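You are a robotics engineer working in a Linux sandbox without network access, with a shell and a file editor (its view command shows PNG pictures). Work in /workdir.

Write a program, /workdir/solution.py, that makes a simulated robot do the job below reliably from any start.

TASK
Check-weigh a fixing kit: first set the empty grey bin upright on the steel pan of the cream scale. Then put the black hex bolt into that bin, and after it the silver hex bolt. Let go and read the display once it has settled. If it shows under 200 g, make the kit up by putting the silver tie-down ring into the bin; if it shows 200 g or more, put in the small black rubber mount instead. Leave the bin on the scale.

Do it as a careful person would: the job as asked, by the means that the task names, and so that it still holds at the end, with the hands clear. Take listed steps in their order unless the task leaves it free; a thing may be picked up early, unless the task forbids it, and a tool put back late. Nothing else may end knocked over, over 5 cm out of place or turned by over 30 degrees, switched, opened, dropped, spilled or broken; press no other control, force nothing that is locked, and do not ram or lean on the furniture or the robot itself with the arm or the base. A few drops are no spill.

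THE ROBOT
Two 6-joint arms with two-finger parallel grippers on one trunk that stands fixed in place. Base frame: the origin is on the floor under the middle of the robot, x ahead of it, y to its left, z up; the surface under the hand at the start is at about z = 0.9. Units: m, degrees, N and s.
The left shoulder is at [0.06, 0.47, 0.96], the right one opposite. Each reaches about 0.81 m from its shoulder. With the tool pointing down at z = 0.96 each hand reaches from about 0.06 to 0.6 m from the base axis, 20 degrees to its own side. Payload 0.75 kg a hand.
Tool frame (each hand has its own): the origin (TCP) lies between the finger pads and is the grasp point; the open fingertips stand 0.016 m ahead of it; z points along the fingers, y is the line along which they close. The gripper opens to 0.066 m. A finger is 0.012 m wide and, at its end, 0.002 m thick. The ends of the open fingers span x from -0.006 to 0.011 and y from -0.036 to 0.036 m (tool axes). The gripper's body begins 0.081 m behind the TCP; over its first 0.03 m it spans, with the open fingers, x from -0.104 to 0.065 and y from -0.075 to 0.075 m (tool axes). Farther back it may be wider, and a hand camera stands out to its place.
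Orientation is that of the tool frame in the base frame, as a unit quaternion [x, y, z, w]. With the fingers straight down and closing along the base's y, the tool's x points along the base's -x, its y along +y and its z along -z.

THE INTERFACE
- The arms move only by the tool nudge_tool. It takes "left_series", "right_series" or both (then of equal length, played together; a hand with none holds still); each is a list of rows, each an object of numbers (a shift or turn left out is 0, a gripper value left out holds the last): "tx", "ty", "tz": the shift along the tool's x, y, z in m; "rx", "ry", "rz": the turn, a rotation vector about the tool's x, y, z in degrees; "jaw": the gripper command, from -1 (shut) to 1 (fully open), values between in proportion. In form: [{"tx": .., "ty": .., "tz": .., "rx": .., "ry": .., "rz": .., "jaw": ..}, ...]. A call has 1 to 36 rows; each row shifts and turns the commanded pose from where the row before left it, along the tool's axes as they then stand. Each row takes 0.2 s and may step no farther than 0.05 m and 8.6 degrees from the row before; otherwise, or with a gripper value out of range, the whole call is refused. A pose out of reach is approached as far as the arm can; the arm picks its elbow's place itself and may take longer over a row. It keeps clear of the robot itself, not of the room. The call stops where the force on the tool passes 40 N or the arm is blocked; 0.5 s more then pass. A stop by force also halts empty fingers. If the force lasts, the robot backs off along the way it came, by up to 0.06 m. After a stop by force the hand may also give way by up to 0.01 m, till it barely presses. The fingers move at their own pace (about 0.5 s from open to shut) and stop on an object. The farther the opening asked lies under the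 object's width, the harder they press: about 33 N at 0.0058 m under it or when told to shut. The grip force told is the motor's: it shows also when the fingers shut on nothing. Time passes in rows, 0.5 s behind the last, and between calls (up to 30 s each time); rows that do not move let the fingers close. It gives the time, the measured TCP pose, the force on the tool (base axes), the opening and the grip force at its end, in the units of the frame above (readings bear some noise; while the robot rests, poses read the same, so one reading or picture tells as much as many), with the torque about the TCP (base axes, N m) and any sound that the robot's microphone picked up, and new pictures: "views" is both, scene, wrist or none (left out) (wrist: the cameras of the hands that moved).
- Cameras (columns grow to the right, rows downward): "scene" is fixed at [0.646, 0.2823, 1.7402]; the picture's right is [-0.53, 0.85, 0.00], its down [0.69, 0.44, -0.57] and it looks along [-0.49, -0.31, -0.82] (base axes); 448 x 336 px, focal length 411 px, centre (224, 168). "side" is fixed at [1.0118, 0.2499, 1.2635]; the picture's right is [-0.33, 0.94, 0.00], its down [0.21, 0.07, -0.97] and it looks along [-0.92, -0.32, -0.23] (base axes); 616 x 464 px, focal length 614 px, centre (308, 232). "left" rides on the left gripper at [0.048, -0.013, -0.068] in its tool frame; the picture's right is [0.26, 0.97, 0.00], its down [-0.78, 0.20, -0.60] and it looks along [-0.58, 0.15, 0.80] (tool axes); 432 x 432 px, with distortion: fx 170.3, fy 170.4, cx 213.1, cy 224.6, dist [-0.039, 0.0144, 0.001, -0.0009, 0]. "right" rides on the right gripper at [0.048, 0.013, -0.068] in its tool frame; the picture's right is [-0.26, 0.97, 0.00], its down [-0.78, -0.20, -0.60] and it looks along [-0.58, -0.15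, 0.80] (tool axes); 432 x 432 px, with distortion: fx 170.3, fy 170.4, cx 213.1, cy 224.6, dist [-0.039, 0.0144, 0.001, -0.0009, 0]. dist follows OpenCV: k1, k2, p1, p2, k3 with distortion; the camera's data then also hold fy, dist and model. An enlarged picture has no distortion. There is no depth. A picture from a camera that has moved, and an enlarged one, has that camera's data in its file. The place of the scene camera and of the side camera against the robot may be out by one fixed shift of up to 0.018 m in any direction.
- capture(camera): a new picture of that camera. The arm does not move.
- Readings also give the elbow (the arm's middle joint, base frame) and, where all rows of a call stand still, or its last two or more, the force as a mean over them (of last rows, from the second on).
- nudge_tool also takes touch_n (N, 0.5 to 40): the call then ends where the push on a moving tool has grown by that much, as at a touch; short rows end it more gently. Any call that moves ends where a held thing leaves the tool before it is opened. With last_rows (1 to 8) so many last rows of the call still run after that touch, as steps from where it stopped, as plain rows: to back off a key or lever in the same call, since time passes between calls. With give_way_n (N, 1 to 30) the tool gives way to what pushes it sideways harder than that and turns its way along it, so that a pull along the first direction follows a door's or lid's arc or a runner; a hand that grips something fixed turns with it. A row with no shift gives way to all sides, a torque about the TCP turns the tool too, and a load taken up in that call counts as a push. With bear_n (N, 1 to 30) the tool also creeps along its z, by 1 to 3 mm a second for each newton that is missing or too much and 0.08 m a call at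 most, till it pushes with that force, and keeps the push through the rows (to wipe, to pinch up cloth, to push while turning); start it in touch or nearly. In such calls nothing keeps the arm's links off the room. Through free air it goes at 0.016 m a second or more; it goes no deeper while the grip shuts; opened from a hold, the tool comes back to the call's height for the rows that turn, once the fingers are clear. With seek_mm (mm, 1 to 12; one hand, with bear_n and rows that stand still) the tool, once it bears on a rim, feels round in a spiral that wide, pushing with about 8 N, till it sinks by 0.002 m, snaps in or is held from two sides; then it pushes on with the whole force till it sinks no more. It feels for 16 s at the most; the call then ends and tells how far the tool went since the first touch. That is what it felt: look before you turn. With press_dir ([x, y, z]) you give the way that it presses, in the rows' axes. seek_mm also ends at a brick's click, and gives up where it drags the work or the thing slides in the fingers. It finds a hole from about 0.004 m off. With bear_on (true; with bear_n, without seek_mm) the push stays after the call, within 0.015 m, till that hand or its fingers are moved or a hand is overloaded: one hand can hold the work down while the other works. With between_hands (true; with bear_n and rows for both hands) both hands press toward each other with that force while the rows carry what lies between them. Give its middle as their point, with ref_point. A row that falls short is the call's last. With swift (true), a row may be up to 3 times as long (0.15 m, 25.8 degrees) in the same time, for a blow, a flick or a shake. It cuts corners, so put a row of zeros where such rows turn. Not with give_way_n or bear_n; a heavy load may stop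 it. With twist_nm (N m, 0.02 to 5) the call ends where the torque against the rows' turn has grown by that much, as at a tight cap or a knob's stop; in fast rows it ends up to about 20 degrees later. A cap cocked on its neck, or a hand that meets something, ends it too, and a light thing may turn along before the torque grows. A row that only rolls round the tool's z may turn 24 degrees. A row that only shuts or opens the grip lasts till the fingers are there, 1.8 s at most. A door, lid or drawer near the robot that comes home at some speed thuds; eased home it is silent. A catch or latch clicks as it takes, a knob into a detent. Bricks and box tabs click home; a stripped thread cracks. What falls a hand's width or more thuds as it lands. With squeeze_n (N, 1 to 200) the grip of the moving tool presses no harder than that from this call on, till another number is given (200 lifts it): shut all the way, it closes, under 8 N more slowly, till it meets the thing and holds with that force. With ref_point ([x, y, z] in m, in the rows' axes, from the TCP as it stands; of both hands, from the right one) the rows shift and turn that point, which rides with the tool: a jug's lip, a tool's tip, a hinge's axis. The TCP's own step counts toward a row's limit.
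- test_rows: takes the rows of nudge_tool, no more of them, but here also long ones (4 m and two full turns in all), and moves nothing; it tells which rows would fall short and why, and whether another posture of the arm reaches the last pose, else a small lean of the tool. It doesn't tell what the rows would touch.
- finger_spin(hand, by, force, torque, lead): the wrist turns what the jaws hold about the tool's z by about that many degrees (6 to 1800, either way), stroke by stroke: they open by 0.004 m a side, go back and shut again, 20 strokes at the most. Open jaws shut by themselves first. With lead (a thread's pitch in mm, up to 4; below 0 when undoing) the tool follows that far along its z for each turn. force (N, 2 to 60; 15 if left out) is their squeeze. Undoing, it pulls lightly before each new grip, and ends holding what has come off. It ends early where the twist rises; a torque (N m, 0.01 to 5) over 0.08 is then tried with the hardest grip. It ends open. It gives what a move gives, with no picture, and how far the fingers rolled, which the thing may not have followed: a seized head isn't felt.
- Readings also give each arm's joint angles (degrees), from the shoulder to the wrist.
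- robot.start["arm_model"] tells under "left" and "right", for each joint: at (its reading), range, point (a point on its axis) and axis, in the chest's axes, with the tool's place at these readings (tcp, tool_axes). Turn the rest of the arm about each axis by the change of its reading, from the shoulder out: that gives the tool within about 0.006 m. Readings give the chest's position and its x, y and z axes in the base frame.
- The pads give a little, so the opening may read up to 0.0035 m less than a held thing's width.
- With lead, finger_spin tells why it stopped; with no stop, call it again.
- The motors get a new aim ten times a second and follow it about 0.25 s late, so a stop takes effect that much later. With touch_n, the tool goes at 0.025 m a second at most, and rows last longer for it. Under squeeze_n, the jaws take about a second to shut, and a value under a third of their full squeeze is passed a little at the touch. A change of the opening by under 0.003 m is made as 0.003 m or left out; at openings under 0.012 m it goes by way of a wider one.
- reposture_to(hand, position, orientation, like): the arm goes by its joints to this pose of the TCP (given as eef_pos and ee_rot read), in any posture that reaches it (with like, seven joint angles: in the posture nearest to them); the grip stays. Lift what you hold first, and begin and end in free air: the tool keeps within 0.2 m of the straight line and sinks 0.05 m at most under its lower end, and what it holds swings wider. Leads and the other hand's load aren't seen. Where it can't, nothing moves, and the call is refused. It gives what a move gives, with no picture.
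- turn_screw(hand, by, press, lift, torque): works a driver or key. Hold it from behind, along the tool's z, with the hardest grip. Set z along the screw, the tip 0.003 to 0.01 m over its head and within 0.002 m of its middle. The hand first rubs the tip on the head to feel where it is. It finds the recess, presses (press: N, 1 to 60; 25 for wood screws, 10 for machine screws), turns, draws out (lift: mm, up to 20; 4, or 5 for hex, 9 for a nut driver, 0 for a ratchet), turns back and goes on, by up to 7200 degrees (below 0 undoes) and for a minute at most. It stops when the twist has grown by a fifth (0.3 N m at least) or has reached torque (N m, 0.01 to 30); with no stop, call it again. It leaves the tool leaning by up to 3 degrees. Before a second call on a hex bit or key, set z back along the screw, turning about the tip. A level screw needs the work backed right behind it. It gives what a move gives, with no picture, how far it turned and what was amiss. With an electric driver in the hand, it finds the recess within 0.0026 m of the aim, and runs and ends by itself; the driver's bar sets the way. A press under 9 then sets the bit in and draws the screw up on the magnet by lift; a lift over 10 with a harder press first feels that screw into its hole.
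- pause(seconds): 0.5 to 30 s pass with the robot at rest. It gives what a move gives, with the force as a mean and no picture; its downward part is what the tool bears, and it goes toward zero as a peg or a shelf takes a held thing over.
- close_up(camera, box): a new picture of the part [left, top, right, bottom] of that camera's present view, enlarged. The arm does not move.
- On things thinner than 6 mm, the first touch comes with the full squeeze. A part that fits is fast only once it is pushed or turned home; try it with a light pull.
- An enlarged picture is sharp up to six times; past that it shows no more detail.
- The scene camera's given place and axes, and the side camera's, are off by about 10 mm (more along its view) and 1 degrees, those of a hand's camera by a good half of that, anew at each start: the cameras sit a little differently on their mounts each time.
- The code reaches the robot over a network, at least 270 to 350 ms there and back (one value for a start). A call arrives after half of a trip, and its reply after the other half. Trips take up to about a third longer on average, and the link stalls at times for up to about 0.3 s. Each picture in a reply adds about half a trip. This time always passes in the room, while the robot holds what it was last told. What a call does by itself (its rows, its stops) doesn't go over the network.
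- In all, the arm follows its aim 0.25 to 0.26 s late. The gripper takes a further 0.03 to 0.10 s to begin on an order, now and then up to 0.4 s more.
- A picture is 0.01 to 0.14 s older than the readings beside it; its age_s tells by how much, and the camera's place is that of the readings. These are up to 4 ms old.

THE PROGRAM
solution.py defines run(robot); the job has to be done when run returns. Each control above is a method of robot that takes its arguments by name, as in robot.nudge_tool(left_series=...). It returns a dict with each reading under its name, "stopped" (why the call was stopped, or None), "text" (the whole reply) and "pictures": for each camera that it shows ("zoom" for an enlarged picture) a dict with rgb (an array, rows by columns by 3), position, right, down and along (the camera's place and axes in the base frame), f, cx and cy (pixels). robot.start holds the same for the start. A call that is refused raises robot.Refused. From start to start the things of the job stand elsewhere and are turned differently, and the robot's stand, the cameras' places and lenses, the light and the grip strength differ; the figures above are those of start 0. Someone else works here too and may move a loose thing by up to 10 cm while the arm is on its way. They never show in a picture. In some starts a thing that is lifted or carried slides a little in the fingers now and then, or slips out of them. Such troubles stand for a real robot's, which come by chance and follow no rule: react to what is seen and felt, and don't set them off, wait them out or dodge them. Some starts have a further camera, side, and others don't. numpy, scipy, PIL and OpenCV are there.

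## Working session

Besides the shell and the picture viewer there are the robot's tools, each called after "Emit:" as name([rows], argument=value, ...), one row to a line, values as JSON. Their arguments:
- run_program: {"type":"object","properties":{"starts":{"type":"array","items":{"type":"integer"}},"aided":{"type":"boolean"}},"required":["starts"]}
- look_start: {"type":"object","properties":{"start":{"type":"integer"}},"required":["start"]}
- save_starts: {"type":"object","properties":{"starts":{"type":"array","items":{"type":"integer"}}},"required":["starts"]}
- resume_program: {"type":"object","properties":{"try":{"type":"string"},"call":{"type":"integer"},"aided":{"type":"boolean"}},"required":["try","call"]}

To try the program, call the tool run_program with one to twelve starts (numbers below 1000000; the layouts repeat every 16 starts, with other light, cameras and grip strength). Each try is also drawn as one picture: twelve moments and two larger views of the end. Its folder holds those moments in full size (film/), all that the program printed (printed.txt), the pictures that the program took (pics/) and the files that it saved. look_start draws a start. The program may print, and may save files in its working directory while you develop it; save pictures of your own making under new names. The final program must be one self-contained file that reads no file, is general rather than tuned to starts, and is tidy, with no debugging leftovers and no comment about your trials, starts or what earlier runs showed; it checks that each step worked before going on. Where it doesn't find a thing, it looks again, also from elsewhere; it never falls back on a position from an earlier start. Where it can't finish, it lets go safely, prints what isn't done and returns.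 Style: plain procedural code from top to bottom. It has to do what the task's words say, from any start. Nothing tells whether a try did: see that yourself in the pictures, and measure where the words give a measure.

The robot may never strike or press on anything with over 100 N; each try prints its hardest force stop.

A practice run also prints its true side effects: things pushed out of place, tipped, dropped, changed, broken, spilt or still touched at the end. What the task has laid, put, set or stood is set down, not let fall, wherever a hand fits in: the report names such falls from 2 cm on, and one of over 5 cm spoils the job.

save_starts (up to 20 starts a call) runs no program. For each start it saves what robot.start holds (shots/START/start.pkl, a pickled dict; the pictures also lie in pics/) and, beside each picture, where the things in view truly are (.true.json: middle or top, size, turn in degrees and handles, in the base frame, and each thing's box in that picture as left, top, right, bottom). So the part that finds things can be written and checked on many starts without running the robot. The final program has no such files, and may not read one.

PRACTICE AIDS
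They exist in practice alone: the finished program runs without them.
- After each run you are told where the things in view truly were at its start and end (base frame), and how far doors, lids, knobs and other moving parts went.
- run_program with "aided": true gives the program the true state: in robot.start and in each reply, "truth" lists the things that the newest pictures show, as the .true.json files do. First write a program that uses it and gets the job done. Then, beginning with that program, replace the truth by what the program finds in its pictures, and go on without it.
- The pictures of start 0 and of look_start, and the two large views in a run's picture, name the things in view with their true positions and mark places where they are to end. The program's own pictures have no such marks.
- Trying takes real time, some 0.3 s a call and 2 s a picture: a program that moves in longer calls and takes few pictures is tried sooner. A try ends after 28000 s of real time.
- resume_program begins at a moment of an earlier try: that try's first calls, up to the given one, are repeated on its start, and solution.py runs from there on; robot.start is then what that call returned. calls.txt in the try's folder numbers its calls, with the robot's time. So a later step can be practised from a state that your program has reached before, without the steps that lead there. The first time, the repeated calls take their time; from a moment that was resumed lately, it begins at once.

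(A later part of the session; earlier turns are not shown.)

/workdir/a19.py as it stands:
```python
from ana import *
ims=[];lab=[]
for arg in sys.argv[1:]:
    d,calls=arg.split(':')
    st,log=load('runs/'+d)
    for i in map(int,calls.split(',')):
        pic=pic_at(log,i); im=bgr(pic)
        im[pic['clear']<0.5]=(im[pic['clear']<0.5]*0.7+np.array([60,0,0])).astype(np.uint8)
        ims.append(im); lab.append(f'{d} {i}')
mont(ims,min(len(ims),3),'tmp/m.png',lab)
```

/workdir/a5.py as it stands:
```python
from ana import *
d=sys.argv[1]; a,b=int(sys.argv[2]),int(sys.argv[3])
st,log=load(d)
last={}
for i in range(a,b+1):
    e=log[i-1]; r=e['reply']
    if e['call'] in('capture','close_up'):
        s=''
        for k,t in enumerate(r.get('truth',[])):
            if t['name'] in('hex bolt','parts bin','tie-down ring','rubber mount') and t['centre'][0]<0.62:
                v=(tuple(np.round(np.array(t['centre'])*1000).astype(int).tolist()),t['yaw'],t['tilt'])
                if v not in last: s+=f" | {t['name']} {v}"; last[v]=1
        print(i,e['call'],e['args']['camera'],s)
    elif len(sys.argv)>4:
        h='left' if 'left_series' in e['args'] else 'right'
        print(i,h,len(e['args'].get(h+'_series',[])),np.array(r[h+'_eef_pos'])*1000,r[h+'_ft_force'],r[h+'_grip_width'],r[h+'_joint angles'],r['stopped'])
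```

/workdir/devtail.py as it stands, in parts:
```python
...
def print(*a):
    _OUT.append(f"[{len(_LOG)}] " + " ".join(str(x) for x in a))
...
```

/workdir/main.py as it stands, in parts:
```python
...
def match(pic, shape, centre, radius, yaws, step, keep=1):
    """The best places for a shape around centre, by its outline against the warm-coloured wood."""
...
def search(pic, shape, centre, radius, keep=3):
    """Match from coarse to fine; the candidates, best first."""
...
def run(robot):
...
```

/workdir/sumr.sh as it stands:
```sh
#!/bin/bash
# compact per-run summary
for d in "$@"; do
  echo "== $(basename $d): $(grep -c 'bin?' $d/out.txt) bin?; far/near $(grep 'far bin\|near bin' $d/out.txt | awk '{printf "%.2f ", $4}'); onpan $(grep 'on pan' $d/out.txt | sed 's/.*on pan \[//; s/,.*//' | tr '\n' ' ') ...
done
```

Emit:
run_program(starts=[5,14,16,17,18,19,20,22,23,24,25,26], aided=true)

```text
start 5: the program ran to its end; ended at 345 s after 173 calls; force stops 0; side effects: none; picture: runs/012_start5/film.png
truly, at the start (base frame, m): parts bin middle [0.376, 0.282, 0.925], turned 174.0 degrees; parts scale pan top [0.415, 0.0, 0.941], turned -90.0 degrees; hex bolt middle [0.474, -0.279, 0.907], turned 38.0 degrees; hex bolt middle [0.306, -0.327, 0.907], turned -59.0 degrees; tie-down ring middle [0.333, -0.16, 0.907], turned 64.0 degrees; rubber mount middle [0.358, -0.264, 0.92], turned 175.0 degrees; scale tare button middle [0.317, -0.055, 0.935], slid to -0.0 (shut 0.0, open 0.002); parts scale middle [0.39, 0.0, 0.92], turned -90.0 degrees; test battery middle [0.54, 0.1, 0.927], turned -93.0 degrees; insulating tape middle [0.52, 0.19, 0.909], turned -90.0 degrees; wire connector middle [0.52, -0.02, 0.908], turned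 -60.0 degrees; first pronged nut middle [0.55, -0.17, 0.925], slid to 0.0 (shut 0.0, open 0.008); mounting block middle [0.55, -0.17, 0.909], turned -87.0 degrees; wire connector middle [0.55, -0.06, 0.908], turned -100.0 degrees; second pronged nut middle [0.55, -0.27, 0.925], slid to 0.0 (shut 0.0, open 0.008); mounting block middle [0.55, -0.27, 0.909], turned -92.0 degrees
truly, at the end (base frame, m): parts bin middle [0.417, -0.006, 0.966], turned -178.0 degrees; parts scale pan top [0.415, 0.0, 0.941], turned -90.0 degrees; hex bolt middle [0.439, -0.033, 0.952], turned 78.0 degrees; hex bolt middle [0.412, -0.021, 0.952], turned 83.0 degrees; tie-down ring middle [0.428, 0.002, 0.957], turned 113.0 degrees; rubber mount middle [0.358, -0.264, 0.92], turned 175.0 degrees; scale tare button middle [0.317, -0.055, 0.935], slid to -0.0 (shut 0.0, open 0.002); third pronged nut middle [0.55, -0.37, 0.925], slid to 0.0 (shut 0.0, open 0.008); second pronged nut middle [0.55, -0.27, 0.925], slid to 0.0 (shut 0.0, open 0.008); strip fuse middle [0.52, 0.47, 0.906], turned -93.0 degrees; mounting block middle [0.55, -0.37, 0.909], turned -95.0 degrees; mounting block middle [0.55, -0.27, 0.909], turned -92.0 degrees; insulating tape middle [0.52, 0.19, 0.909], turned -90.0 degrees; first pronged nut middle [0.55, -0.17, 0.925], slid to 0.0 (shut 0.0, open 0.008); strip fuse middle [0.56, 0.47, 0.906], turned -93.0 degrees; test probe middle [0.565, 0.345, 0.905], turned 180.0 degrees
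truly, parts that move: scale tare button slides from 0 (shut) to 2 (open) mm: -0 at the start, -0 to -0 on the way, -0 at the end; first pronged nut slides from 0 (shut) to 8 (open) mm: 0 at the start, 0 to 0 on the way, 0 at the end; second pronged nut slides from 0 (shut) to 8 (open) mm: 0 at the start, 0 to 0 on the way, 0 at the end; third pronged nut slides from 0 (shut) to 8 (open) mm: 0 at the start, 0 to 0 on the way, 0 at the end
[171] The kit is made up and weighs 215 g. |

start 14: the program ran to its end; ended at 489 s after 228 calls; force stops 0; side effects: none; picture: runs/012_start14/film.png
truly, at the start (base frame, m): parts bin middle [0.395, 0.276, 0.925], turned 31.0 degrees; parts scale pan top [0.415, 0.0, 0.941], turned -90.0 degrees; hex bolt middle [0.311, -0.235, 0.907], turned -58.0 degrees; hex bolt middle [0.453, -0.349, 0.907], turned 1.0 degrees; tie-down ring middle [0.252, -0.134, 0.907], turned -4.0 degrees; rubber mount middle [0.367, -0.213, 0.92], turned 142.0 degrees; scale tare button middle [0.317, -0.055, 0.935], slid to -0.0 (shut 0.0, open 0.002); parts scale middle [0.39, 0.0, 0.92], turned -90.0 degrees; test battery middle [0.54, 0.1, 0.927], turned -93.0 degrees; wire connector middle [0.52, -0.02, 0.908], turned -60.0 degrees; insulating tape middle [0.52, 0.19, 0.909], turned -90.0 degrees; first pronged nut middle [0.55, -0.17, 0.925], slid to 0.0 (shut 0.0, open 0.008); wire connector middle [0.55, -0.06, 0.908], turned -100.0 degrees; mounting block middle [0.55, -0.17, 0.909], turned -87.0 degrees; second pronged nut middle [0.55, -0.27, 0.925], slid to 0.0 (shut 0.0, open 0.008); test battery middle [0.615, 0.1, 0.927], turned -91.0 degrees
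truly, at the end (base frame, m): parts bin middle [0.404, -0.008, 0.966], turned -1.0 degrees; parts scale pan top [0.415, 0.0, 0.941], turned -90.0 degrees; hex bolt middle [0.427, -0.033, 0.952], turned 78.0 degrees; hex bolt middle [0.411, -0.019, 0.949], turned -101.0 degrees; tie-down ring middle [0.399, -0.008, 0.961], turned -86.0 degrees; rubber mount middle [0.367, -0.213, 0.92], turned 142.0 degrees; scale tare button middle [0.317, -0.055, 0.935], slid to -0.0 (shut 0.0, open 0.002); third pronged nut middle [0.55, -0.37, 0.925], slid to 0.0 (shut 0.0, open 0.008); second pronged nut middle [0.55, -0.27, 0.925], slid to 0.0 (shut 0.0, open 0.008); strip fuse middle [0.52, 0.47, 0.906], turned -93.0 degrees; mounting block middle [0.55, -0.37, 0.909], turned -95.0 degrees; mounting block middle [0.55, -0.27, 0.909], turned -92.0 degrees; puck light middle [0.53, -0.5, 0.908], turned -90.0 degrees; insulating tape middle [0.52, 0.19, 0.909], turned -90.0 degrees; first pronged nut middle [0.55, -0.17, 0.925], slid to 0.0 (shut 0.0, open 0.008); strip fuse middle [0.56, 0.47, 0.906], turned -93.0 degrees
truly, parts that move: scale tare button slides from 0 (shut) to 2 (open) mm: -0 at the start, -0 to -0 on the way, -0 at the end; first pronged nut slides from 0 (shut) to 8 (open) mm: 0 at the start, 0 to 0 on the way, 0 at the end; second pronged nut slides from 0 (shut) to 8 (open) mm: 0 at the start, 0 to 0 on the way, 0 at the end; third pronged nut slides from 0 (shut) to 8 (open) mm: 0 at the start, 0 to 0 on the way, 0 at the end; relays drawer slides from 0 (shut) to 368 (open) mm: 0 at the start, 0 to 0 on the way, 0 at the end
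[226] The kit is made up and weighs 215 g. | 24:slip 135:slip

start 16: the program ran to its end; ended at 320 s after 195 calls; force stops 0; side effects: none; picture: runs/012_start16/film.png
truly, at the start (base frame, m): parts bin middle [0.33, 0.235, 0.925], turned -30.0 degrees; parts scale pan top [0.415, 0.0, 0.941], turned -90.0 degrees; hex bolt middle [0.443, -0.22, 0.907], turned 10.0 degrees; hex bolt middle [0.395, -0.295, 0.907], turned 66.0 degrees; tie-down ring middle [0.303, -0.209, 0.907], turned 132.0 degrees; rubber mount middle [0.288, -0.332, 0.92], turned -130.0 degrees; scale tare button middle [0.317, -0.055, 0.935], slid to -0.0 (shut 0.0, open 0.002); parts scale middle [0.39, 0.0, 0.92], turned -90.0 degrees; first pronged nut middle [0.55, -0.17, 0.925], slid to 0.0 (shut 0.0, open 0.008); mounting block middle [0.55, -0.17, 0.909], turned -87.0 degrees; second pronged nut middle [0.55, -0.27, 0.925], slid to 0.0 (shut 0.0, open 0.008); test battery middle [0.54, 0.1, 0.927], turned -93.0 degrees; insulating tape middle [0.52, 0.19, 0.909], turned -90.0 degrees; mounting block middle [0.55, -0.27, 0.909], turned -92.0 degrees; wire connector middle [0.52, -0.02, 0.908], turned -60.0 degrees; wire connector middle [0.55, -0.06, 0.908], turned -100.0 degrees
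truly, at the end (base frame, m): parts bin middle [0.413, -0.01, 0.966], turned 1.0 degrees; parts scale pan top [0.415, 0.0, 0.941], turned -90.0 degrees; hex bolt middle [0.409, -0.031, 0.95], turned 80.0 degrees; hex bolt middle [0.397, 0.023, 0.952], turned 35.0 degrees; tie-down ring middle [0.426, -0.008, 0.957], turned 112.0 degrees; rubber mount middle [0.288, -0.332, 0.92], turned -130.0 degrees; scale tare button middle [0.317, -0.055, 0.935], slid to -0.0 (shut 0.0, open 0.002); third pronged nut middle [0.55, -0.37, 0.925], slid to 0.0 (shut 0.0, open 0.008); second pronged nut middle [0.55, -0.27, 0.925], slid to 0.0 (shut 0.0, open 0.008); mounting block middle [0.55, -0.37, 0.909], turned -95.0 degrees; mounting block middle [0.55, -0.27, 0.909], turned -92.0 degrees; strip fuse middle [0.52, 0.47, 0.906], turned -93.0 degrees; insulating tape middle [0.52, 0.19, 0.909], turned -90.0 degrees; first pronged nut middle [0.55, -0.17, 0.925], slid to 0.0 (shut 0.0, open 0.008); test probe middle [0.565, 0.345, 0.905], turned 180.0 degrees; mounting block middle [0.55, -0.17, 0.909], turned -87.0 degrees
truly, parts that move: scale tare button slides from 0 (shut) to 2 (open) mm: -0 at the start, -0 to -0 on the way, -0 at the end; first pronged nut slides from 0 (shut) to 8 (open) mm: 0 at the start, 0 to 0 on the way, 0 at the end; second pronged nut slides from 0 (shut) to 8 (open) mm: 0 at the start, 0 to 0 on the way, 0 at the end; third pronged nut slides from 0 (shut) to 8 (open) mm: 0 at the start, 0 to 0 on the way, 0 at the end
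[193] The kit is made up and weighs 215 g. | 63:slip

start 17: the program ran to its end; ended at 280 s after 165 calls; force stops 0; side effects: none; picture: runs/012_start17/film.png
truly, at the start (base frame, m): parts bin middle [0.39, 0.194, 0.925], turned -36.0 degrees; parts scale pan top [0.415, 0.0, 0.941], turned -90.0 degrees; hex bolt middle [0.37, -0.237, 0.907], turned -163.0 degrees; hex bolt middle [0.467, -0.285, 0.907], turned 43.0 degrees; tie-down ring middle [0.363, -0.155, 0.907], turned -37.0 degrees; rubber mount middle [0.347, -0.334, 0.92], turned 12.0 degrees; scale tare button middle [0.317, -0.055, 0.935], slid to -0.0 (shut 0.0, open 0.002); parts scale middle [0.39, 0.0, 0.92], turned -90.0 degrees; first pronged nut middle [0.55, -0.17, 0.925], slid to 0.0 (shut 0.0, open 0.008); second pronged nut middle [0.55, -0.27, 0.925], slid to 0.0 (shut 0.0, open 0.008); test battery middle [0.54, 0.1, 0.927], turned -93.0 degrees; mounting block middle [0.55, -0.17, 0.909], turned -87.0 degrees; insulating tape middle [0.52, 0.19, 0.909], turned -90.0 degrees; mounting block middle [0.55, -0.27, 0.909], turned -92.0 degrees; wire connector middle [0.52, -0.02, 0.908], turned -60.0 degrees; wire connector middle [0.55, -0.06, 0.908], turned -100.0 degrees
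truly, at the end (base frame, m): parts bin middle [0.414, -0.008, 0.966], turned 0.0 degrees; parts scale pan top [0.415, 0.0, 0.941], turned -90.0 degrees; hex bolt middle [0.438, -0.042, 0.952], turned -113.0 degrees; hex bolt middle [0.419, -0.047, 0.952], turned 71.0 degrees; tie-down ring middle [0.428, 0.017, 0.952], turned -65.0 degrees; rubber mount middle [0.347, -0.334, 0.92], turned 12.0 degrees; scale tare button middle [0.317, -0.055, 0.935], slid to -0.0 (shut 0.0, open 0.002); third pronged nut middle [0.55, -0.37, 0.925], slid to 0.0 (shut 0.0, open 0.008); second pronged nut middle [0.55, -0.27, 0.925], slid to 0.0 (shut 0.0, open 0.008); mounting block middle [0.55, -0.37, 0.909], turned -95.0 degrees; strip fuse middle [0.52, 0.47, 0.906], turned -93.0 degrees; mounting block middle [0.55, -0.27, 0.909], turned -92.0 degrees; puck light middle [0.53, -0.5, 0.908], turned -90.0 degrees; insulating tape middle [0.52, 0.19, 0.909], turned -90.0 degrees; test probe middle [0.565, 0.345, 0.905], turned 180.0 degrees; first pronged nut middle [0.55, -0.17, 0.925], slid to 0.0 (shut 0.0, open 0.008)
truly, parts that move: scale tare button slides from 0 (shut) to 2 (open) mm: -0 at the start, -0 to -0 on the way, -0 at the end; first pronged nut slides from 0 (shut) to 8 (open) mm: 0 at the start, 0 to 0 on the way, 0 at the end; second pronged nut slides from 0 (shut) to 8 (open) mm: 0 at the start, 0 to 0 on the way, 0 at the end; third pronged nut slides from 0 (shut) to 8 (open) mm: 0 at the start, 0 to 0 on the way, 0 at the end; relays drawer slides from 0 (shut) to 368 (open) mm: 0 at the start, 0 to 0 on the way, 0 at the end; pliers drawer slides from 0 (shut) to 368 (open) mm: 0 at the start, 0 to 0 on the way, 0 at the end
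[163] The kit is made up and weighs 215 g. |

start 18: the program ran to its end; ended at 294 s after 175 calls; force stops 0; side effects: none; picture: runs/012_start18/film.png
truly, at the start (base frame, m): parts bin middle [0.419, 0.357, 0.925], turned -35.0 degrees; parts scale pan top [0.465, 0.05, 0.941], turned -90.0 degrees; hex bolt middle [0.477, -0.101, 0.907], turned -111.0 degrees; hex bolt middle [0.493, -0.256, 0.907], turned 150.0 degrees; tie-down ring middle [0.389, -0.12, 0.907], turned 145.0 degrees; rubber mount middle [0.41, -0.192, 0.92], turned -97.0 degrees; scale tare button middle [0.367, -0.005, 0.935], slid to -0.0 (shut 0.0, open 0.002); parts scale middle [0.44, 0.05, 0.92], turned -90.0 degrees; first pronged nut middle [0.6, -0.12, 0.925], slid to 0.0 (shut 0.0, open 0.008); test battery middle [0.59, 0.15, 0.927], turned -93.0 degrees; wire connector middle [0.57, 0.03, 0.908], turned -60.0 degrees; mounting block middle [0.6, -0.12, 0.909], turned -87.0 degrees; insulating tape middle [0.57, 0.24, 0.909], turned -90.0 degrees; second pronged nut middle [0.6, -0.22, 0.925], slid to 0.0 (shut 0.0, open 0.008); wire connector middle [0.6, -0.01, 0.908], turned -100.0 degrees; mounting block middle [0.6, -0.22, 0.909], turned -92.0 degrees
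truly, at the end (base frame, m): parts bin middle [0.466, 0.034, 0.966], turned 0.0 degrees; parts scale pan top [0.465, 0.05, 0.941], turned -90.0 degrees; hex bolt middle [0.495, 0.068, 0.952], turned -133.0 degrees; hex bolt middle [0.493, 0.03, 0.951], turned -129.0 degrees; tie-down ring middle [0.461, 0.051, 0.956], turned 98.0 degrees; rubber mount middle [0.41, -0.192, 0.92], turned -97.0 degrees; scale tare button middle [0.367, -0.005, 0.935], slid to -0.0 (shut 0.0, open 0.002); insulating tape middle [0.57, 0.24, 0.909], turned -90.0 degrees; third pronged nut middle [0.6, -0.32, 0.925], slid to 0.0 (shut 0.0, open 0.008); puck light middle [0.58, -0.45, 0.908], turned -90.0 degrees; parts scale middle [0.44, 0.05, 0.92], turned -90.0 degrees; mounting block middle [0.6, -0.32, 0.909], turned -95.0 degrees; second pronged nut middle [0.6, -0.22, 0.925], slid to 0.0 (shut 0.0, open 0.008); strip fuse middle [0.57, 0.52, 0.906], turned -93.0 degrees; mounting block middle [0.6, -0.22, 0.909], turned -92.0 degrees
truly, parts that move: scale tare button slides from 0 (shut) to 2 (open) mm: -0 at the start, -0 to -0 on the way, -0 at the end; first pronged nut slides from 0 (shut) to 8 (open) mm: 0 at the start, 0 to 0 on the way, 0 at the end; second pronged nut slides from 0 (shut) to 8 (open) mm: 0 at the start, 0 to 0 on the way, 0 at the end; third pronged nut slides from 0 (shut) to 8 (open) mm: 0 at the start, 0 to 0 on the way, 0 at the end
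[173] The kit is made up and weighs 215 g. |

start 19: the program ran to its end; ended at 309 s after 186 calls; force stops 0; side effects: none; picture: runs/012_start19/film.png
truly, at the start (base frame, m): parts bin middle [0.363, 0.296, 0.925], turned -125.0 degrees; parts scale pan top [0.465, 0.0, 0.941], turned -90.0 degrees; hex bolt middle [0.536, -0.3, 0.907], turned -44.0 degrees; hex bolt middle [0.432, -0.204, 0.907], turned 33.0 degrees; tie-down ring middle [0.311, -0.199, 0.907], turned 131.0 degrees; rubber mount middle [0.376, -0.343, 0.92], turned -132.0 degrees; scale tare button middle [0.367, -0.055, 0.935], slid to -0.0 (shut 0.0, open 0.002); parts scale middle [0.44, 0.0, 0.92], turned -90.0 degrees; test battery middle [0.59, 0.1, 0.927], turned -93.0 degrees; insulating tape middle [0.57, 0.19, 0.909], turned -90.0 degrees; wire connector middle [0.57, -0.02, 0.908], turned -60.0 degrees; first pronged nut middle [0.6, -0.17, 0.925], slid to 0.0 (shut 0.0, open 0.008); mounting block middle [0.6, -0.17, 0.909], turned -87.0 degrees; wire connector middle [0.6, -0.06, 0.908], turned -100.0 degrees; second pronged nut middle [0.6, -0.27, 0.925], slid to 0.0 (shut 0.0, open 0.008); mounting block middle [0.6, -0.27, 0.909], turned -92.0 degrees
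truly, at the end (base frame, m): parts bin middle [0.457, -0.011, 0.966], turned 180.0 degrees; parts scale pan top [0.465, 0.0, 0.941], turned -90.0 degrees; hex bolt middle [0.488, -0.042, 0.952], turned 53.0 degrees; hex bolt middle [0.451, -0.025, 0.952], turned 82.0 degrees; tie-down ring middle [0.467, -0.01, 0.958], turned 110.0 degrees; rubber mount middle [0.376, -0.343, 0.92], turned -132.0 degrees; scale tare button middle [0.367, -0.055, 0.935], slid to -0.0 (shut 0.0, open 0.002); strip fuse middle [0.57, 0.47, 0.906], turned -93.0 degrees; third pronged nut middle [0.6, -0.37, 0.925], slid to 0.0 (shut 0.0, open 0.008); second pronged nut middle [0.6, -0.27, 0.925], slid to 0.0 (shut 0.0, open 0.008); mounting block middle [0.6, -0.37, 0.909], turned -95.0 degrees; insulating tape middle [0.57, 0.19, 0.909], turned -90.0 degrees; mounting block middle [0.6, -0.27, 0.909], turned -92.0 degrees; puck light middle [0.58, -0.5, 0.908], turned -90.0 degrees
truly, parts that move: scale tare button slides from 0 (shut) to 2 (open) mm: -0 at the start, -0 to -0 on the way, -0 at the end; first pronged nut slides from 0 (shut) to 8 (open) mm: 0 at the start, 0 to 0 on the way, 0 at the end; second pronged nut slides from 0 (shut) to 8 (open) mm: 0 at the start, 0 to 0 on the way, 0 at the end; third pronged nut slides from 0 (shut) to 8 (open) mm: 0 at the start, 0 to 0 on the way, 0 at the end; relays drawer slides from 0 (shut) to 368 (open) mm: 0 at the start, 0 to 0 on the way, 0 at the end
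[184] The kit is made up and weighs 215 g. |

start 20: the program ran to its end; ended at 285 s after 171 calls; force stops 0; side effects: none; picture: runs/012_start20/film.png
truly, at the start (base frame, m): parts bin middle [0.406, 0.316, 0.925], turned -85.0 degrees; parts scale pan top [0.465, -0.05, 0.941], turned -90.0 degrees; hex bolt middle [0.514, -0.357, 0.907], turned -45.0 degrees; hex bolt middle [0.526, -0.435, 0.907], turned 156.0 degrees; tie-down ring middle [0.376, -0.225, 0.907], turned 51.0 degrees; rubber mount middle [0.31, -0.42, 0.92], turned 50.0 degrees; scale tare button middle [0.367, -0.105, 0.935], slid to -0.0 (shut 0.0, open 0.002); parts scale middle [0.44, -0.05, 0.92], turned -90.0 degrees; first pronged nut middle [0.6, -0.22, 0.925], slid to 0.0 (shut 0.0, open 0.008); insulating tape middle [0.57, 0.14, 0.909], turned -90.0 degrees; wire connector middle [0.57, -0.07, 0.908], turned -60.0 degrees; test battery middle [0.59, 0.05, 0.927], turned -93.0 degrees; mounting block middle [0.6, -0.22, 0.909], turned -87.0 degrees; wire connector middle [0.6, -0.11, 0.908], turned -100.0 degrees; second pronged nut middle [0.6, -0.32, 0.925], slid to 0.0 (shut 0.0, open 0.008); mounting block middle [0.6, -0.32, 0.909], turned -92.0 degrees
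truly, at the end (base frame, m): parts bin middle [0.456, -0.046, 0.966], turned -180.0 degrees; parts scale pan top [0.465, -0.05, 0.941], turned -90.0 degrees; hex bolt middle [0.452, -0.065, 0.952], turned 79.0 degrees; hex bolt middle [0.442, -0.01, 0.952], turned -148.0 degrees; tie-down ring middle [0.443, -0.042, 0.958], turned 114.0 degrees; rubber mount middle [0.31, -0.42, 0.92], turned 50.0 degrees; scale tare button middle [0.367, -0.105, 0.935], slid to -0.0 (shut 0.0, open 0.002); strip fuse middle [0.57, 0.42, 0.906], turned -93.0 degrees; second pronged nut middle [0.6, -0.32, 0.925], slid to 0.0 (shut 0.0, open 0.008); third pronged nut middle [0.6, -0.42, 0.925], slid to 0.0 (shut 0.0, open 0.008); parts scale middle [0.44, -0.05, 0.92], turned -90.0 degrees; mounting block middle [0.6, -0.32, 0.909], turned -92.0 degrees; mounting block middle [0.6, -0.42, 0.909], turned -95.0 degrees; first pronged nut middle [0.6, -0.22, 0.925], slid to 0.0 (shut 0.0, open 0.008); mounting block middle [0.6, -0.22, 0.909], turned -87.0 degrees; strip fuse middle [0.61, 0.42, 0.906], turned -93.0 degrees
truly, parts that move: scale tare button slides from 0 (shut) to 2 (open) mm: -0 at the start, -0 to -0 on the way, -0 at the end; first pronged nut slides from 0 (shut) to 8 (open) mm: 0 at the start, 0 to 0 on the way, 0 at the end; second pronged nut slides from 0 (shut) to 8 (open) mm: 0 at the start, 0 to 0 on the way, 0 at the end; third pronged nut slides from 0 (shut) to 8 (open) mm: 0 at the start, 0 to 0 on the way, 0 at the end; relays drawer slides from 0 (shut) to 368 (open) mm: 0 at the start, 0 to 0 on the way, 0 at the end
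[169] The kit is made up and weighs 215 g. |

start 22: the program ran to its end; ended at 278 s after 170 calls; force stops 0; side effects: none; picture: runs/012_start22/film.png
truly, at the start (base frame, m): parts bin middle [0.423, 0.256, 0.925], turned -169.0 degrees; parts scale pan top [0.465, 0.05, 0.941], turned -90.0 degrees; hex bolt middle [0.491, -0.168, 0.907], turned -35.0 degrees; hex bolt middle [0.436, -0.084, 0.907], turned -106.0 degrees; tie-down ring middle [0.347, -0.088, 0.907], turned 69.0 degrees; rubber mount middle [0.334, -0.36, 0.92], turned 146.0 degrees; scale tare button middle [0.367, -0.005, 0.935], slid to -0.0 (shut 0.0, open 0.002); parts scale middle [0.44, 0.05, 0.92], turned -90.0 degrees; test battery middle [0.59, 0.15, 0.927], turned -93.0 degrees; insulating tape middle [0.57, 0.24, 0.909], turned -90.0 degrees; wire connector middle [0.57, 0.03, 0.908], turned -60.0 degrees; first pronged nut middle [0.6, -0.12, 0.925], slid to 0.0 (shut 0.0, open 0.008); mounting block middle [0.6, -0.12, 0.909], turned -87.0 degrees; wire connector middle [0.6, -0.01, 0.908], turned -100.0 degrees; second pronged nut middle [0.6, -0.22, 0.925], slid to 0.0 (shut 0.0, open 0.008); test battery middle [0.665, 0.15, 0.927], turned -91.0 degrees
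truly, at the end (base frame, m): parts bin middle [0.468, 0.036, 0.966], turned -179.0 degrees; parts scale pan top [0.465, 0.05, 0.941], turned -90.0 degrees; hex bolt middle [0.477, 0.029, 0.952], turned 82.0 degrees; hex bolt middle [0.493, 0.05, 0.957], turned -148.0 degrees; tie-down ring middle [0.473, 0.071, 0.952], turned -69.0 degrees; rubber mount middle [0.334, -0.36, 0.92], turned 146.0 degrees; scale tare button middle [0.367, -0.005, 0.935], slid to -0.0 (shut 0.0, open 0.002)
truly, parts that move: scale tare button slides from 0 (shut) to 2 (open) mm: -0 at the start, -0 to -0 on the way, -0 at the end; first pronged nut slides from 0 (shut) to 8 (open) mm: 0 at the start, 0 to 0 on the way, 0 at the end; second pronged nut slides from 0 (shut) to 8 (open) mm: 0 at the start, 0 to 0 on the way, 0 at the end; third pronged nut slides from 0 (shut) to 8 (open) mm: 0 at the start, 0 to 0 on the way, 0 at the end
[168] The kit is made up and weighs 215 g. |

start 23: the program ran to its end; ended at 319 s after 173 calls; force stops 0; side effects: none; picture: runs/012_start23/film.png
truly, at the start (base frame, m): parts bin middle [0.38, 0.298, 0.925], turned -136.0 degrees; parts scale pan top [0.415, 0.0, 0.941], turned -90.0 degrees; hex bolt middle [0.34, -0.247, 0.907], turned 105.0 degrees; hex bolt middle [0.453, -0.272, 0.907], turned -1.0 degrees; tie-down ring middle [0.336, -0.144, 0.907], turned -155.0 degrees; rubber mount middle [0.24, -0.33, 0.92], turned -149.0 degrees; scale tare button middle [0.317, -0.055, 0.935], slid to -0.0 (shut 0.0, open 0.002); parts scale middle [0.39, 0.0, 0.92], turned -90.0 degrees; test battery middle [0.54, 0.1, 0.927], turned -93.0 degrees; insulating tape middle [0.52, 0.19, 0.909], turned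 -90.0 degrees; wire connector middle [0.52, -0.02, 0.908], turned -60.0 degrees; first pronged nut middle [0.55, -0.17, 0.925], slid to 0.0 (shut 0.0, open 0.008); mounting block middle [0.55, -0.17, 0.909], turned -87.0 degrees; wire connector middle [0.55, -0.06, 0.908], turned -100.0 degrees; second pronged nut middle [0.55, -0.27, 0.925], slid to 0.0 (shut 0.0, open 0.008); mounting block middle [0.55, -0.27, 0.909], turned -92.0 degrees
truly, at the end (base frame, m): parts bin middle [0.412, -0.009, 0.966], turned -180.0 degrees; parts scale pan top [0.415, 0.0, 0.941], turned -90.0 degrees; hex bolt middle [0.41, -0.033, 0.951], turned 84.0 degrees; hex bolt middle [0.392, 0.028, 0.952], turned 33.0 degrees; tie-down ring middle [0.417, -0.006, 0.958], turned 116.0 degrees; rubber mount middle [0.24, -0.33, 0.92], turned -149.0 degrees; scale tare button middle [0.317, -0.055, 0.935], slid to -0.0 (shut 0.0, open 0.002); third pronged nut middle [0.55, -0.37, 0.925], slid to 0.0 (shut 0.0, open 0.008); strip fuse middle [0.52, 0.47, 0.906], turned -93.0 degrees; second pronged nut middle [0.55, -0.27, 0.925], slid to 0.0 (shut 0.0, open 0.008); mounting block middle [0.55, -0.37, 0.909], turned -95.0 degrees; mounting block middle [0.55, -0.27, 0.909], turned -92.0 degrees; puck light middle [0.53, -0.5, 0.908], turned -90.0 degrees; insulating tape middle [0.52, 0.19, 0.909], turned -90.0 degrees
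truly, parts that move: scale tare button slides from 0 (shut) to 2 (open) mm: -0 at the start, -0 to -0 on the way, -0 at the end; first pronged nut slides from 0 (shut) to 8 (open) mm: 0 at the start, 0 to 0 on the way, 0 at the end; second pronged nut slides from 0 (shut) to 8 (open) mm: 0 at the start, 0 to 0 on the way, 0 at the end; pliers drawer slides from 0 (shut) to 368 (open) mm: 0 at the start, 0 to 0 on the way, 0 at the end; third pronged nut slides from 0 (shut) to 8 (open) mm: 0 at the start, 0 to 0 on the way, 0 at the end
[171] The kit is made up and weighs 215 g. |

start 24: the program ran to its end; ended at 293 s after 176 calls; force stops 0; side effects: none; picture: runs/012_start24/film.png
truly, at the start (base frame, m): parts bin middle [0.427, 0.315, 0.925], turned 90.0 degrees; parts scale pan top [0.465, 0.05, 0.941], turned -90.0 degrees; hex bolt middle [0.534, -0.154, 0.907], turned 25.0 degrees; hex bolt middle [0.44, -0.269, 0.907], turned 32.0 degrees; tie-down ring middle [0.309, -0.122, 0.907], turned 170.0 degrees; rubber mount middle [0.433, -0.186, 0.92], turned 4.0 degrees; scale tare button middle [0.367, -0.005, 0.935], slid to -0.0 (shut 0.0, open 0.002); parts scale middle [0.44, 0.05, 0.92], turned -90.0 degrees; first pronged nut middle [0.6, -0.12, 0.925], slid to 0.0 (shut 0.0, open 0.008); wire connector middle [0.57, 0.03, 0.908], turned -60.0 degrees; test battery middle [0.59, 0.15, 0.927], turned -93.0 degrees; mounting block middle [0.6, -0.12, 0.909], turned -87.0 degrees; wire connector middle [0.6, -0.01, 0.908], turned -100.0 degrees; insulating tape middle [0.57, 0.24, 0.909], turned -90.0 degrees; second pronged nut middle [0.6, -0.22, 0.925], slid to 0.0 (shut 0.0, open 0.008); mounting block middle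 [0.6, -0.22, 0.909], turned -92.0 degrees
truly, at the end (base frame, m): parts bin middle [0.461, 0.03, 0.966], turned 1.0 degrees; parts scale pan top [0.465, 0.05, 0.941], turned -90.0 degrees; hex bolt middle [0.477, 0.048, 0.951], turned 52.0 degrees; hex bolt middle [0.468, 0.067, 0.951], turned 63.0 degrees; tie-down ring middle [0.472, 0.054, 0.964], turned 130.0 degrees; rubber mount middle [0.433, -0.186, 0.92], turned 4.0 degrees; parts scale middle [0.44, 0.05, 0.92], turned -90.0 degrees; insulating tape middle [0.57, 0.24, 0.909], turned -90.0 degrees; scale tare button middle [0.367, -0.005, 0.935], slid to -0.0 (shut 0.0, open 0.002); third pronged nut middle [0.6, -0.32, 0.925], slid to 0.0 (shut 0.0, open 0.008); puck light middle [0.58, -0.45, 0.908], turned -90.0 degrees; mounting block middle [0.6, -0.32, 0.909], turned -95.0 degrees; second pronged nut middle [0.6, -0.22, 0.925], slid to 0.0 (shut 0.0, open 0.008)
truly, parts that move: scale tare button slides from 0 (shut) to 2 (open) mm: -0 at the start, -0 to -0 on the way, -0 at the end; first pronged nut slides from 0 (shut) to 8 (open) mm: 0 at the start, 0 to 0 on the way, 0 at the end; second pronged nut slides from 0 (shut) to 8 (open) mm: 0 at the start, 0 to 0 on the way, 0 at the end; third pronged nut slides from 0 (shut) to 8 (open) mm: 0 at the start, 0 to 0 on the way, 0 at the end
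[174] The kit is made up and weighs 215 g. |

start 25: the program ran to its end; ended at 288 s after 171 calls; force stops 0; side effects: none; picture: runs/012_start25/film.png
truly, at the start (base frame, m): parts bin middle [0.316, 0.308, 0.925], turned 97.0 degrees; parts scale pan top [0.415, 0.0, 0.941], turned -90.0 degrees; hex bolt middle [0.396, -0.154, 0.907], turned -142.0 degrees; hex bolt middle [0.39, -0.343, 0.907], turned -70.0 degrees; tie-down ring middle [0.281, -0.19, 0.907], turned -20.0 degrees; rubber mount middle [0.278, -0.393, 0.92], turned 88.0 degrees; scale tare button middle [0.317, -0.055, 0.935], slid to -0.0 (shut 0.0, open 0.002); parts scale middle [0.39, 0.0, 0.92], turned -90.0 degrees; test battery middle [0.54, 0.1, 0.927], turned -93.0 degrees; insulating tape middle [0.52, 0.19, 0.909], turned -90.0 degrees; first pronged nut middle [0.55, -0.17, 0.925], slid to 0.0 (shut 0.0, open 0.008); wire connector middle [0.52, -0.02, 0.908], turned -60.0 degrees; mounting block middle [0.55, -0.17, 0.909], turned -87.0 degrees; wire connector middle [0.55, -0.06, 0.908], turned -100.0 degrees; second pronged nut middle [0.55, -0.27, 0.925], slid to 0.0 (shut 0.0, open 0.008); mounting block middle [0.55, -0.27, 0.909], turned -92.0 degrees
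truly, at the end (base frame, m): parts bin middle [0.406, -0.009, 0.966], turned -180.0 degrees; parts scale pan top [0.415, 0.0, 0.941], turned -90.0 degrees; hex bolt middle [0.427, -0.047, 0.952], turned -103.0 degrees; hex bolt middle [0.399, -0.023, 0.952], turned 83.0 degrees; tie-down ring middle [0.403, 0.015, 0.956], turned -44.0 degrees; rubber mount middle [0.278, -0.393, 0.92], turned 88.0 degrees; third pronged nut middle [0.55, -0.37, 0.925], slid to 0.0 (shut 0.0, open 0.008); scale tare button middle [0.317, -0.055, 0.935], slid to -0.0 (shut 0.0, open 0.002); mounting block middle [0.55, -0.37, 0.909], turned -95.0 degrees; second pronged nut middle [0.55, -0.27, 0.925], slid to 0.0 (shut 0.0, open 0.008); puck light middle [0.53, -0.5, 0.908], turned -90.0 degrees; strip fuse middle [0.52, 0.47, 0.906], turned -93.0 degrees; mounting block middle [0.55, -0.27, 0.909], turned -92.0 degrees; insulating tape middle [0.52, 0.19, 0.909], turned -90.0 degrees; test probe middle [0.565, 0.345, 0.905], turned 180.0 degrees; first pronged nut middle [0.55, -0.17, 0.925], slid to 0.0 (shut 0.0, open 0.008)
truly, parts that move: scale tare button slides from 0 (shut) to 2 (open) mm: -0 at the start, -0 to -0 on the way, -0 at the end; first pronged nut slides from 0 (shut) to 8 (open) mm: 0 at the start, 0 to 0 on the way, 0 at the end; second pronged nut slides from 0 (shut) to 8 (open) mm: 0 at the start, 0 to 0 on the way, 0 at the end; third pronged nut slides from 0 (shut) to 8 (open) mm: 0 at the start, 0 to 0 on the way, 0 at the end
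[169] The kit is made up and weighs 215 g. |

start 26: the program ran to its end; ended at 283 s after 172 calls; force stops 0; side effects: none; picture: runs/012_start26/film.png
truly, at the start (base frame, m): parts bin middle [0.339, 0.215, 0.925], turned -69.0 degrees; parts scale pan top [0.415, 0.0, 0.941], turned -90.0 degrees; hex bolt middle [0.463, -0.283, 0.907], turned -93.0 degrees; hex bolt middle [0.401, -0.253, 0.907], turned 138.0 degrees; tie-down ring middle [0.315, -0.198, 0.907], turned 26.0 degrees; rubber mount middle [0.254, -0.237, 0.92], turned -89.0 degrees; scale tare button middle [0.317, -0.055, 0.935], slid to -0.0 (shut 0.0, open 0.002); parts scale middle [0.39, 0.0, 0.92], turned -90.0 degrees; first pronged nut middle [0.55, -0.17, 0.925], slid to 0.0 (shut 0.0, open 0.008); test battery middle [0.54, 0.1, 0.927], turned -93.0 degrees; second pronged nut middle [0.55, -0.27, 0.925], slid to 0.0 (shut 0.0, open 0.008); mounting block middle [0.55, -0.17, 0.909], turned -87.0 degrees; wire connector middle [0.52, -0.02, 0.908], turned -60.0 degrees; insulating tape middle [0.52, 0.19, 0.909], turned -90.0 degrees; mounting block middle [0.55, -0.27, 0.909], turned -92.0 degrees; wire connector middle [0.55, -0.06, 0.908], turned -100.0 degrees
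truly, at the end (base frame, m): parts bin middle [0.406, -0.011, 0.966], turned -1.0 degrees; parts scale pan top [0.415, 0.0, 0.941], turned -90.0 degrees; hex bolt middle [0.431, -0.042, 0.952], turned -111.0 degrees; hex bolt middle [0.415, 0.011, 0.952], turned -116.0 degrees; tie-down ring middle [0.39, -0.018, 0.956], turned 107.0 degrees; rubber mount middle [0.254, -0.237, 0.92], turned -89.0 degrees; scale tare button middle [0.317, -0.055, 0.935], slid to -0.0 (shut 0.0, open 0.002); third pronged nut middle [0.55, -0.37, 0.925], slid to 0.0 (shut 0.0, open 0.008); strip fuse middle [0.52, 0.47, 0.906], turned -93.0 degrees; second pronged nut middle [0.55, -0.27, 0.925], slid to 0.0 (shut 0.0, open 0.008); mounting block middle [0.55, -0.37, 0.909], turned -95.0 degrees; mounting block middle [0.55, -0.27, 0.909], turned -92.0 degrees; puck light middle [0.53, -0.5, 0.908], turned -90.0 degrees; insulating tape middle [0.52, 0.19, 0.909], turned -90.0 degrees; first pronged nut middle [0.55, -0.17, 0.925], slid to 0.0 (shut 0.0, open 0.008); strip fuse middle [0.56, 0.47, 0.906], turned -93.0 degrees
truly, parts that move: scale tare button slides from 0 (shut) to 2 (open) mm: -0 at the start, -0 to -0 on the way, -0 at the end; first pronged nut slides from 0 (shut) to 8 (open) mm: 0 at the start, 0 to 0 on the way, 0 at the end; second pronged nut slides from 0 (shut) to 8 (open) mm: 0 at the start, 0 to 0 on the way, 0 at the end; third pronged nut slides from 0 (shut) to 8 (open) mm: 0 at the start, 0 to 0 on the way, 0 at the end
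[170] The kit is made up and weighs 215 g. |
```

```bash
cd /workdir; ./sumr.sh runs/012_* | cut -c1-330; grep -B4 -A14 "^\[24\] STOP" runs/012_start14/out.txt | cut -c1-170; python a5.py runs/012_start14 18 50 | grep '|' | cut -c1-150; grep -B2 -A2 "^\[135\] STOP" runs/012_start14/out.txt | cut -c1-150;  python a5.py runs/012_start14 125 155 | grep '|' | cut -c1-250; grep -B2 -A2 "^\[63\] STOP" runs/012_start16/out.txt | cut -c1-150; python a5.py runs/012_start16 50 80 | grep '|' | cut -c1-250
```

```text
== 012_start14: 4 bin?; far/near 0.88 0.90 0.88 0.90 ; onpan 0.45 0.52 0.49 0.42 0.54 0.55 0.43 0.49 0.84 0.89 0.82 0.87 0.93 ; marg  [ 7.4 16.5] ; hover 0.93 0.81 0.68 ; grips 2.3 2.3 13 13.3 9.4 38.7 ; setoff -3.5 -5.9 -4.2 3.9 ; eased -3.5 -5.3 -1.2 2.7 ; cal 2 0.87 0.96  
== 012_start16: 2 bin?; far/near 0.96 0.93 ; onpan 0.9 0.91 0.93 0.93 0.88 ; marg  [13.  17.6] ; hover 0.82 0.86 0.77 ; grips 2.4 12.8 12.6 12.4 38.4 ; setoff -4.1 -3. -5.7 -3.2 ; eased -4.1 -0.6 -5.1 3.8 ; cal 2 0.93 0.99  
== 012_start17: 2 bin?; far/near 0.93 0.95 ; onpan 0.95 0.9 0.92 0.93 ; marg  [16. 17.] ; hover 0.95 0.88 0.75 ; grips 2.1 11.4 12 38.7 ; setoff -2.5 -4.2 -2.8 -4.2 ; eased -2.5 -2.7 0.2 0.7 ; cal 2 0.96 0.99  
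== 012_start18: 2 bin?; far/near 0.95 0.95 ; onpan 0.95 0.9 0.92 0.96 ; marg  [15.6 12.3] ; hover 0.83 0.91 0.76 ; grips 2.3 8.6 10.1 37.8 ; setoff -0.4 -2. -1.6 0.8 ; eased -0.4 -1.3 -1.1 3.9 ; cal 2 0.94 0.93  
== 012_start19: 2 bin?; far/near 1.00 0.75 ; onpan 0.98 0.9 0.94 0.98 ; marg  [12.3 14.7] ; hover 0.91 0.78 0.74 ; grips 2.3 12.9 0 12.5 38.6 ; setoff 0.1 -5.8 -1.9 -4. ; eased 0.1 -5.7 2.4 -1.2 ; cal 2 0.97 0.94  
== 012_start20: 2 bin?; far/near 0.89 0.92 ; onpan 0.99 0.98 1.0 0.95 ; marg  [11.1 18.3] ; hover 0.90 0.95 0.73 ; grips 2.3 12.8 10.4 38.4 ; setoff -2.1 -2.6 -5.7 -1.4 ; eased -2.1 -1.1 -4.2 -1. ; cal 2 0.90 0.90  
== 012_start22: 2 bin?; far/near 0.71 0.95 ; onpan 0.96 0.96 0.96 0.96 ; marg  [12.  13.2] ; hover 0.80 0.85 0.79 ; grips 2.3 13.3 12.2 38.6 ; setoff -5.1 -0.6 -1.8 -4.8 ; eased -5.1 3.6 -1.3 -0.5 ; cal 2 0.91 1.00  
== 012_start23: 2 bin?; far/near 1.00 0.56 ; onpan 0.98 0.97 0.92 0.92 0.64 0.71 0.93 ; marg  [11.8 15.1] ; hover 0.83 0.51 0.44 ; grips 2.4 11.9 12.5 38.7 ; setoff -0.9 -0.8 -3.1 -5.8 ; eased -0.9 2.1 -2.6 -0.6 ; cal 2 0.94 0.97  
== 012_start24: 4 bin?; far/near 0.86 0.22 0.87 0.68 ; onpan 0.99 0.97 0.96 1.0 ; marg  [15.2  7.7] ; hover 0.90 0.92 0.81 ; grips 2.3 11.6 13.3 38.3 ; setoff -1.2 -3. 8.6 2.5 ; eased -1.2 -0.3 11. 3.1 ; cal 2 0.93 0.91  
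== 012_start25: 2 bin?; far/near 0.88 0.93 ; onpan 0.95 0.94 0.95 0.95 ; marg  [10.1 18.7] ; hover 0.89 0.72 0.69 ; grips 2.1 11.3 13.2 38.4 ; setoff -5.8 -8.7 1.7 5.1 ; eased -5.8 -7.9 3.5 7.3 ; cal 2 1.00 0.94  
== 012_start26: 2 bin?; far/near 0.96 0.95 ; onpan 0.96 0.92 0.95 0.92 ; marg  [ 8.2 14.8] ; hover 0.81 0.92 0.61 ; grips 2.6 10.9 12.5 39.7 ; setoff -1.8 -3.4 -4.4 1.7 ; eased -1.8 -1.3 -0.5 5.9 ; cal 2 0.93 0.99  
== 012_start5: 2 bin?; far/near 0.97 0.91 ; onpan 0.89 0.89 0.91 0.65 0.58 0.64 0.52 0.72 0.9 ; marg  [ 7.1 18.3] ; hover 0.73 0.86 0.48 ; grips 2.3 12.9 13.7 38.2 ; setoff 5.5 -4.8 1.2 4.6 ; eased 5.5 -4.3 5.9 8.5 ; cal 2 0.89 0.97  
[17]    far bin 0.8754448398576512 1.0 [ 1.5  1.8 -2.5] [ 0.5 -0.9  0.2]
[20]    near bin 0.9047619047619048 0.7411764705882353 [ 4.2  2.  -2.7] [-0.3 -3.2  0.3]
[23]    grasp off [ 0.6 -0.9 -0.5] None
[24]    grip left 0.0023 28.7
[24] STOP: stopped in row 6 (left hand): the held thing left the tool; the commanded pose is now the measured one
[25]    carried stopped in row 6 (left hand): the held thing left the tool; the commanded pose is now the measured one 0.0
[31]    on pan [0.45, 0.44, 0.39, 0.34, 0.31] [-27.9  -8.8   2.4] [1.  2.7 0.4]
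[31]    on pan [0.52, 0.45, 0.44, 0.43, 0.4] [ -4.6 -22.1  -0.5] [-2.5 -4.3 90.2]
[34]    on pan [0.49, 0.45, 0.41, 0.39, 0.36] [-31.9  -2.8   9.7] [-0.1  2.  -0.4]
[34]    on pan [0.42, 0.41, 0.4, 0.38, 0.37] [ -0.7 -19.1  -6.4] [ 0.2  0.5 89.6]
[37]    on pan [0.54, 0.45, 0.43, 0.37, 0.34] [-11.3 -12.6   1. ] [ 0.6 -0.7 -0. ]
[37]    on pan [0.55, 0.53, 0.47, 0.46, 0.41] [-10.9 -11.1  -0.2] [-0.9 -1.2  0. ]
[40]    on pan [0.43, 0.37, 0.36, 0.31, 0.27] [-15.1  -9.4   1.2] [ 0.7 -0.1 -0.3]
[40]    on pan [0.49, 0.46, 0.45, 0.41, 0.39] [-35.8  -9.9   1.2] [ 0.2  0.9 -0.5]
[46]    bin? [391.8 256.2] rough 0.91 grey 0.93 light 0.80
[48]    bin? [397.8 256.2] rough 0.85 grey 0.81 light 0.49
[48]    far bin 0.8754448398576512 1.0 [ 1.9  1.6 -2.8] [ 0.6 -1.1  0.4]
[51]    near bin 0.8972972972972973 0.7254901960784313 [ 4.1  1.9 -2.2] [-0.4 -3.1  0.3]
[54]    grasp off [1.  0.1 0.1] None
20 capture left  | parts bin ((395, 276, 925), 31.0, 0) | hex bolt ((311, -235, 907), -58.0, 0) | hex bolt ((453, -349, 907), 1.0, 0) | tie-down ring 
30 capture right  | parts bin ((396, 274, 925), 31.0, 0)
[134]    grip right 0.0133 29.1
[135]    lifted 0.0133
[135] STOP: stopped in row 5 (right hand): the held thing left the tool; the commanded pose is now the measured one
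[136]    drop (83, 15, 0, array([  0., -20.]), 11, 7, 0) stopped in row 5 (right hand): the held thing left the tool; the commanded pose is now the me
[140]    on pan [0.82, 0.71, 0.69, 0.57, 0.53] [-0.2 -0.9  0.6] [-1.   1.2 -0. ]
126 capture right  | parts bin ((404, -9, 966), -1.0, 0) | hex bolt ((427, -34, 952), 78.0, 0) | hex bolt ((453, -349, 907), 1.0, 0) | tie-down ring ((252, -134, 907), -4.0, 0) | rubber mount ((367, -213, 920), 142.0, 0)
139 capture right  | hex bolt ((446, -343, 904), -154.0, 172)
[62]    grip right 0.0128 24.2
[63]    lifted 0.0126
[63] STOP: stopped in row 5 (right hand): the held thing left the tool; the commanded pose is now the measured one
[64]    drop (83, 15, 0, array([ 0., 20.]), 11, 7, 0) stopped in row 5 (right hand): the held thing left the tool; the commanded pose is now the measu
[68]    on pan [0.91, 0.67, 0.65, 0.59, 0.58] [-0.2 -0.1 -0.1] [-1.6  1.1  0. ]
51 capture right  | parts bin ((412, -8, 966), 1.0, 0) | hex bolt ((443, -220, 907), 10.0, 0) | hex bolt ((395, -295, 907), 66.0, 0) | tie-down ring ((303, -209, 907), 132.0, 0) | rubber mount ((288, -332, 920), -130.0, 0)
67 capture right  | hex bolt ((411, -236, 905), 8.0, 119)
```

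```bash
cd /workdir && grep -h "hover 0.[45]\|near bin 0.[5-7]\|on pan \[0.[56]" runs/012_start{5,23,24,19}/out.txt | cut -c1-120; python - <<'EOF'
import re,subprocess
def calls(d,pat):
    return [re.match(r'\[(\d+)\]',l).group(1) for l in open(f'/workdir/runs/{d}/out.txt') if re.search(pat,l)]
a=['012_start23:'+','.join(calls('012_start23','hover 0.[45]|near bin 0.5')),'012_start5:'+','.join(calls('012_start5','hover 0.4')+calls('012_start5',r'on pan \[0.65')),'012_start24:'+','.join(calls('012_start24','near bin 0.6'))]
print(a); subprocess.run(['python','a19.py']+a,cwd='/workdir')
EOF
```

```text
[144]    hover 0.4801980198019802 0.792156862745098 [ 1.5  0.1 -1.3] [ 0.  -2.6  0.3]
[147]    on pan [0.65, 0.6, 0.46, 0.43, 0.4] [-0.2  0.6  0.2] [-0.4  1.4  0.2]
[147]    on pan [0.58, 0.57, 0.56, 0.51, 0.5] [ 9.6 -8.8  3.5] [ 0.7  0.9 90.3]
[150]    on pan [0.64, 0.45, 0.44, 0.42, 0.39] [-1.2  1.  -3. ] [-0.2  0.9  0.9]
[150]    on pan [0.52, 0.48, 0.47, 0.46, 0.44] [-9.2 -7.5 -2.3] [ 2.2 -1.7 90.9]
[20]    near bin 0.5550847457627118 0.8398576512455516 [ 0.7  2.  -2.3] [-2.9  0.3  0.3]
[103]    hover 0.5113636363636364 0.6901960784313725 [1.5 2.2 2.6] [-0.3 -4.   2.1]
[147]    hover 0.4423076923076923 0.8156862745098039 [ 1.   1.2 -0.8] [-0.8 -0.5  0.5]
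[150]    on pan [0.64, 0.61, 0.45, 0.44, 0.43] [ 0.6  1.3 -1.3] [-0.8  1.9  0.3]
[30]    near bin 0.6790123456790124 0.8647686832740213 [ 2.4 -2.6  3.7] [-0.3 -1.9 -1. ]
[20]    near bin 0.7522123893805309 0.8042704626334519 [ 4.1  5.1 -4. ] [-0.2 -2.   0.5]
['012_start23:20,103,147', '012_start5:144,147', '012_start24:30']
```

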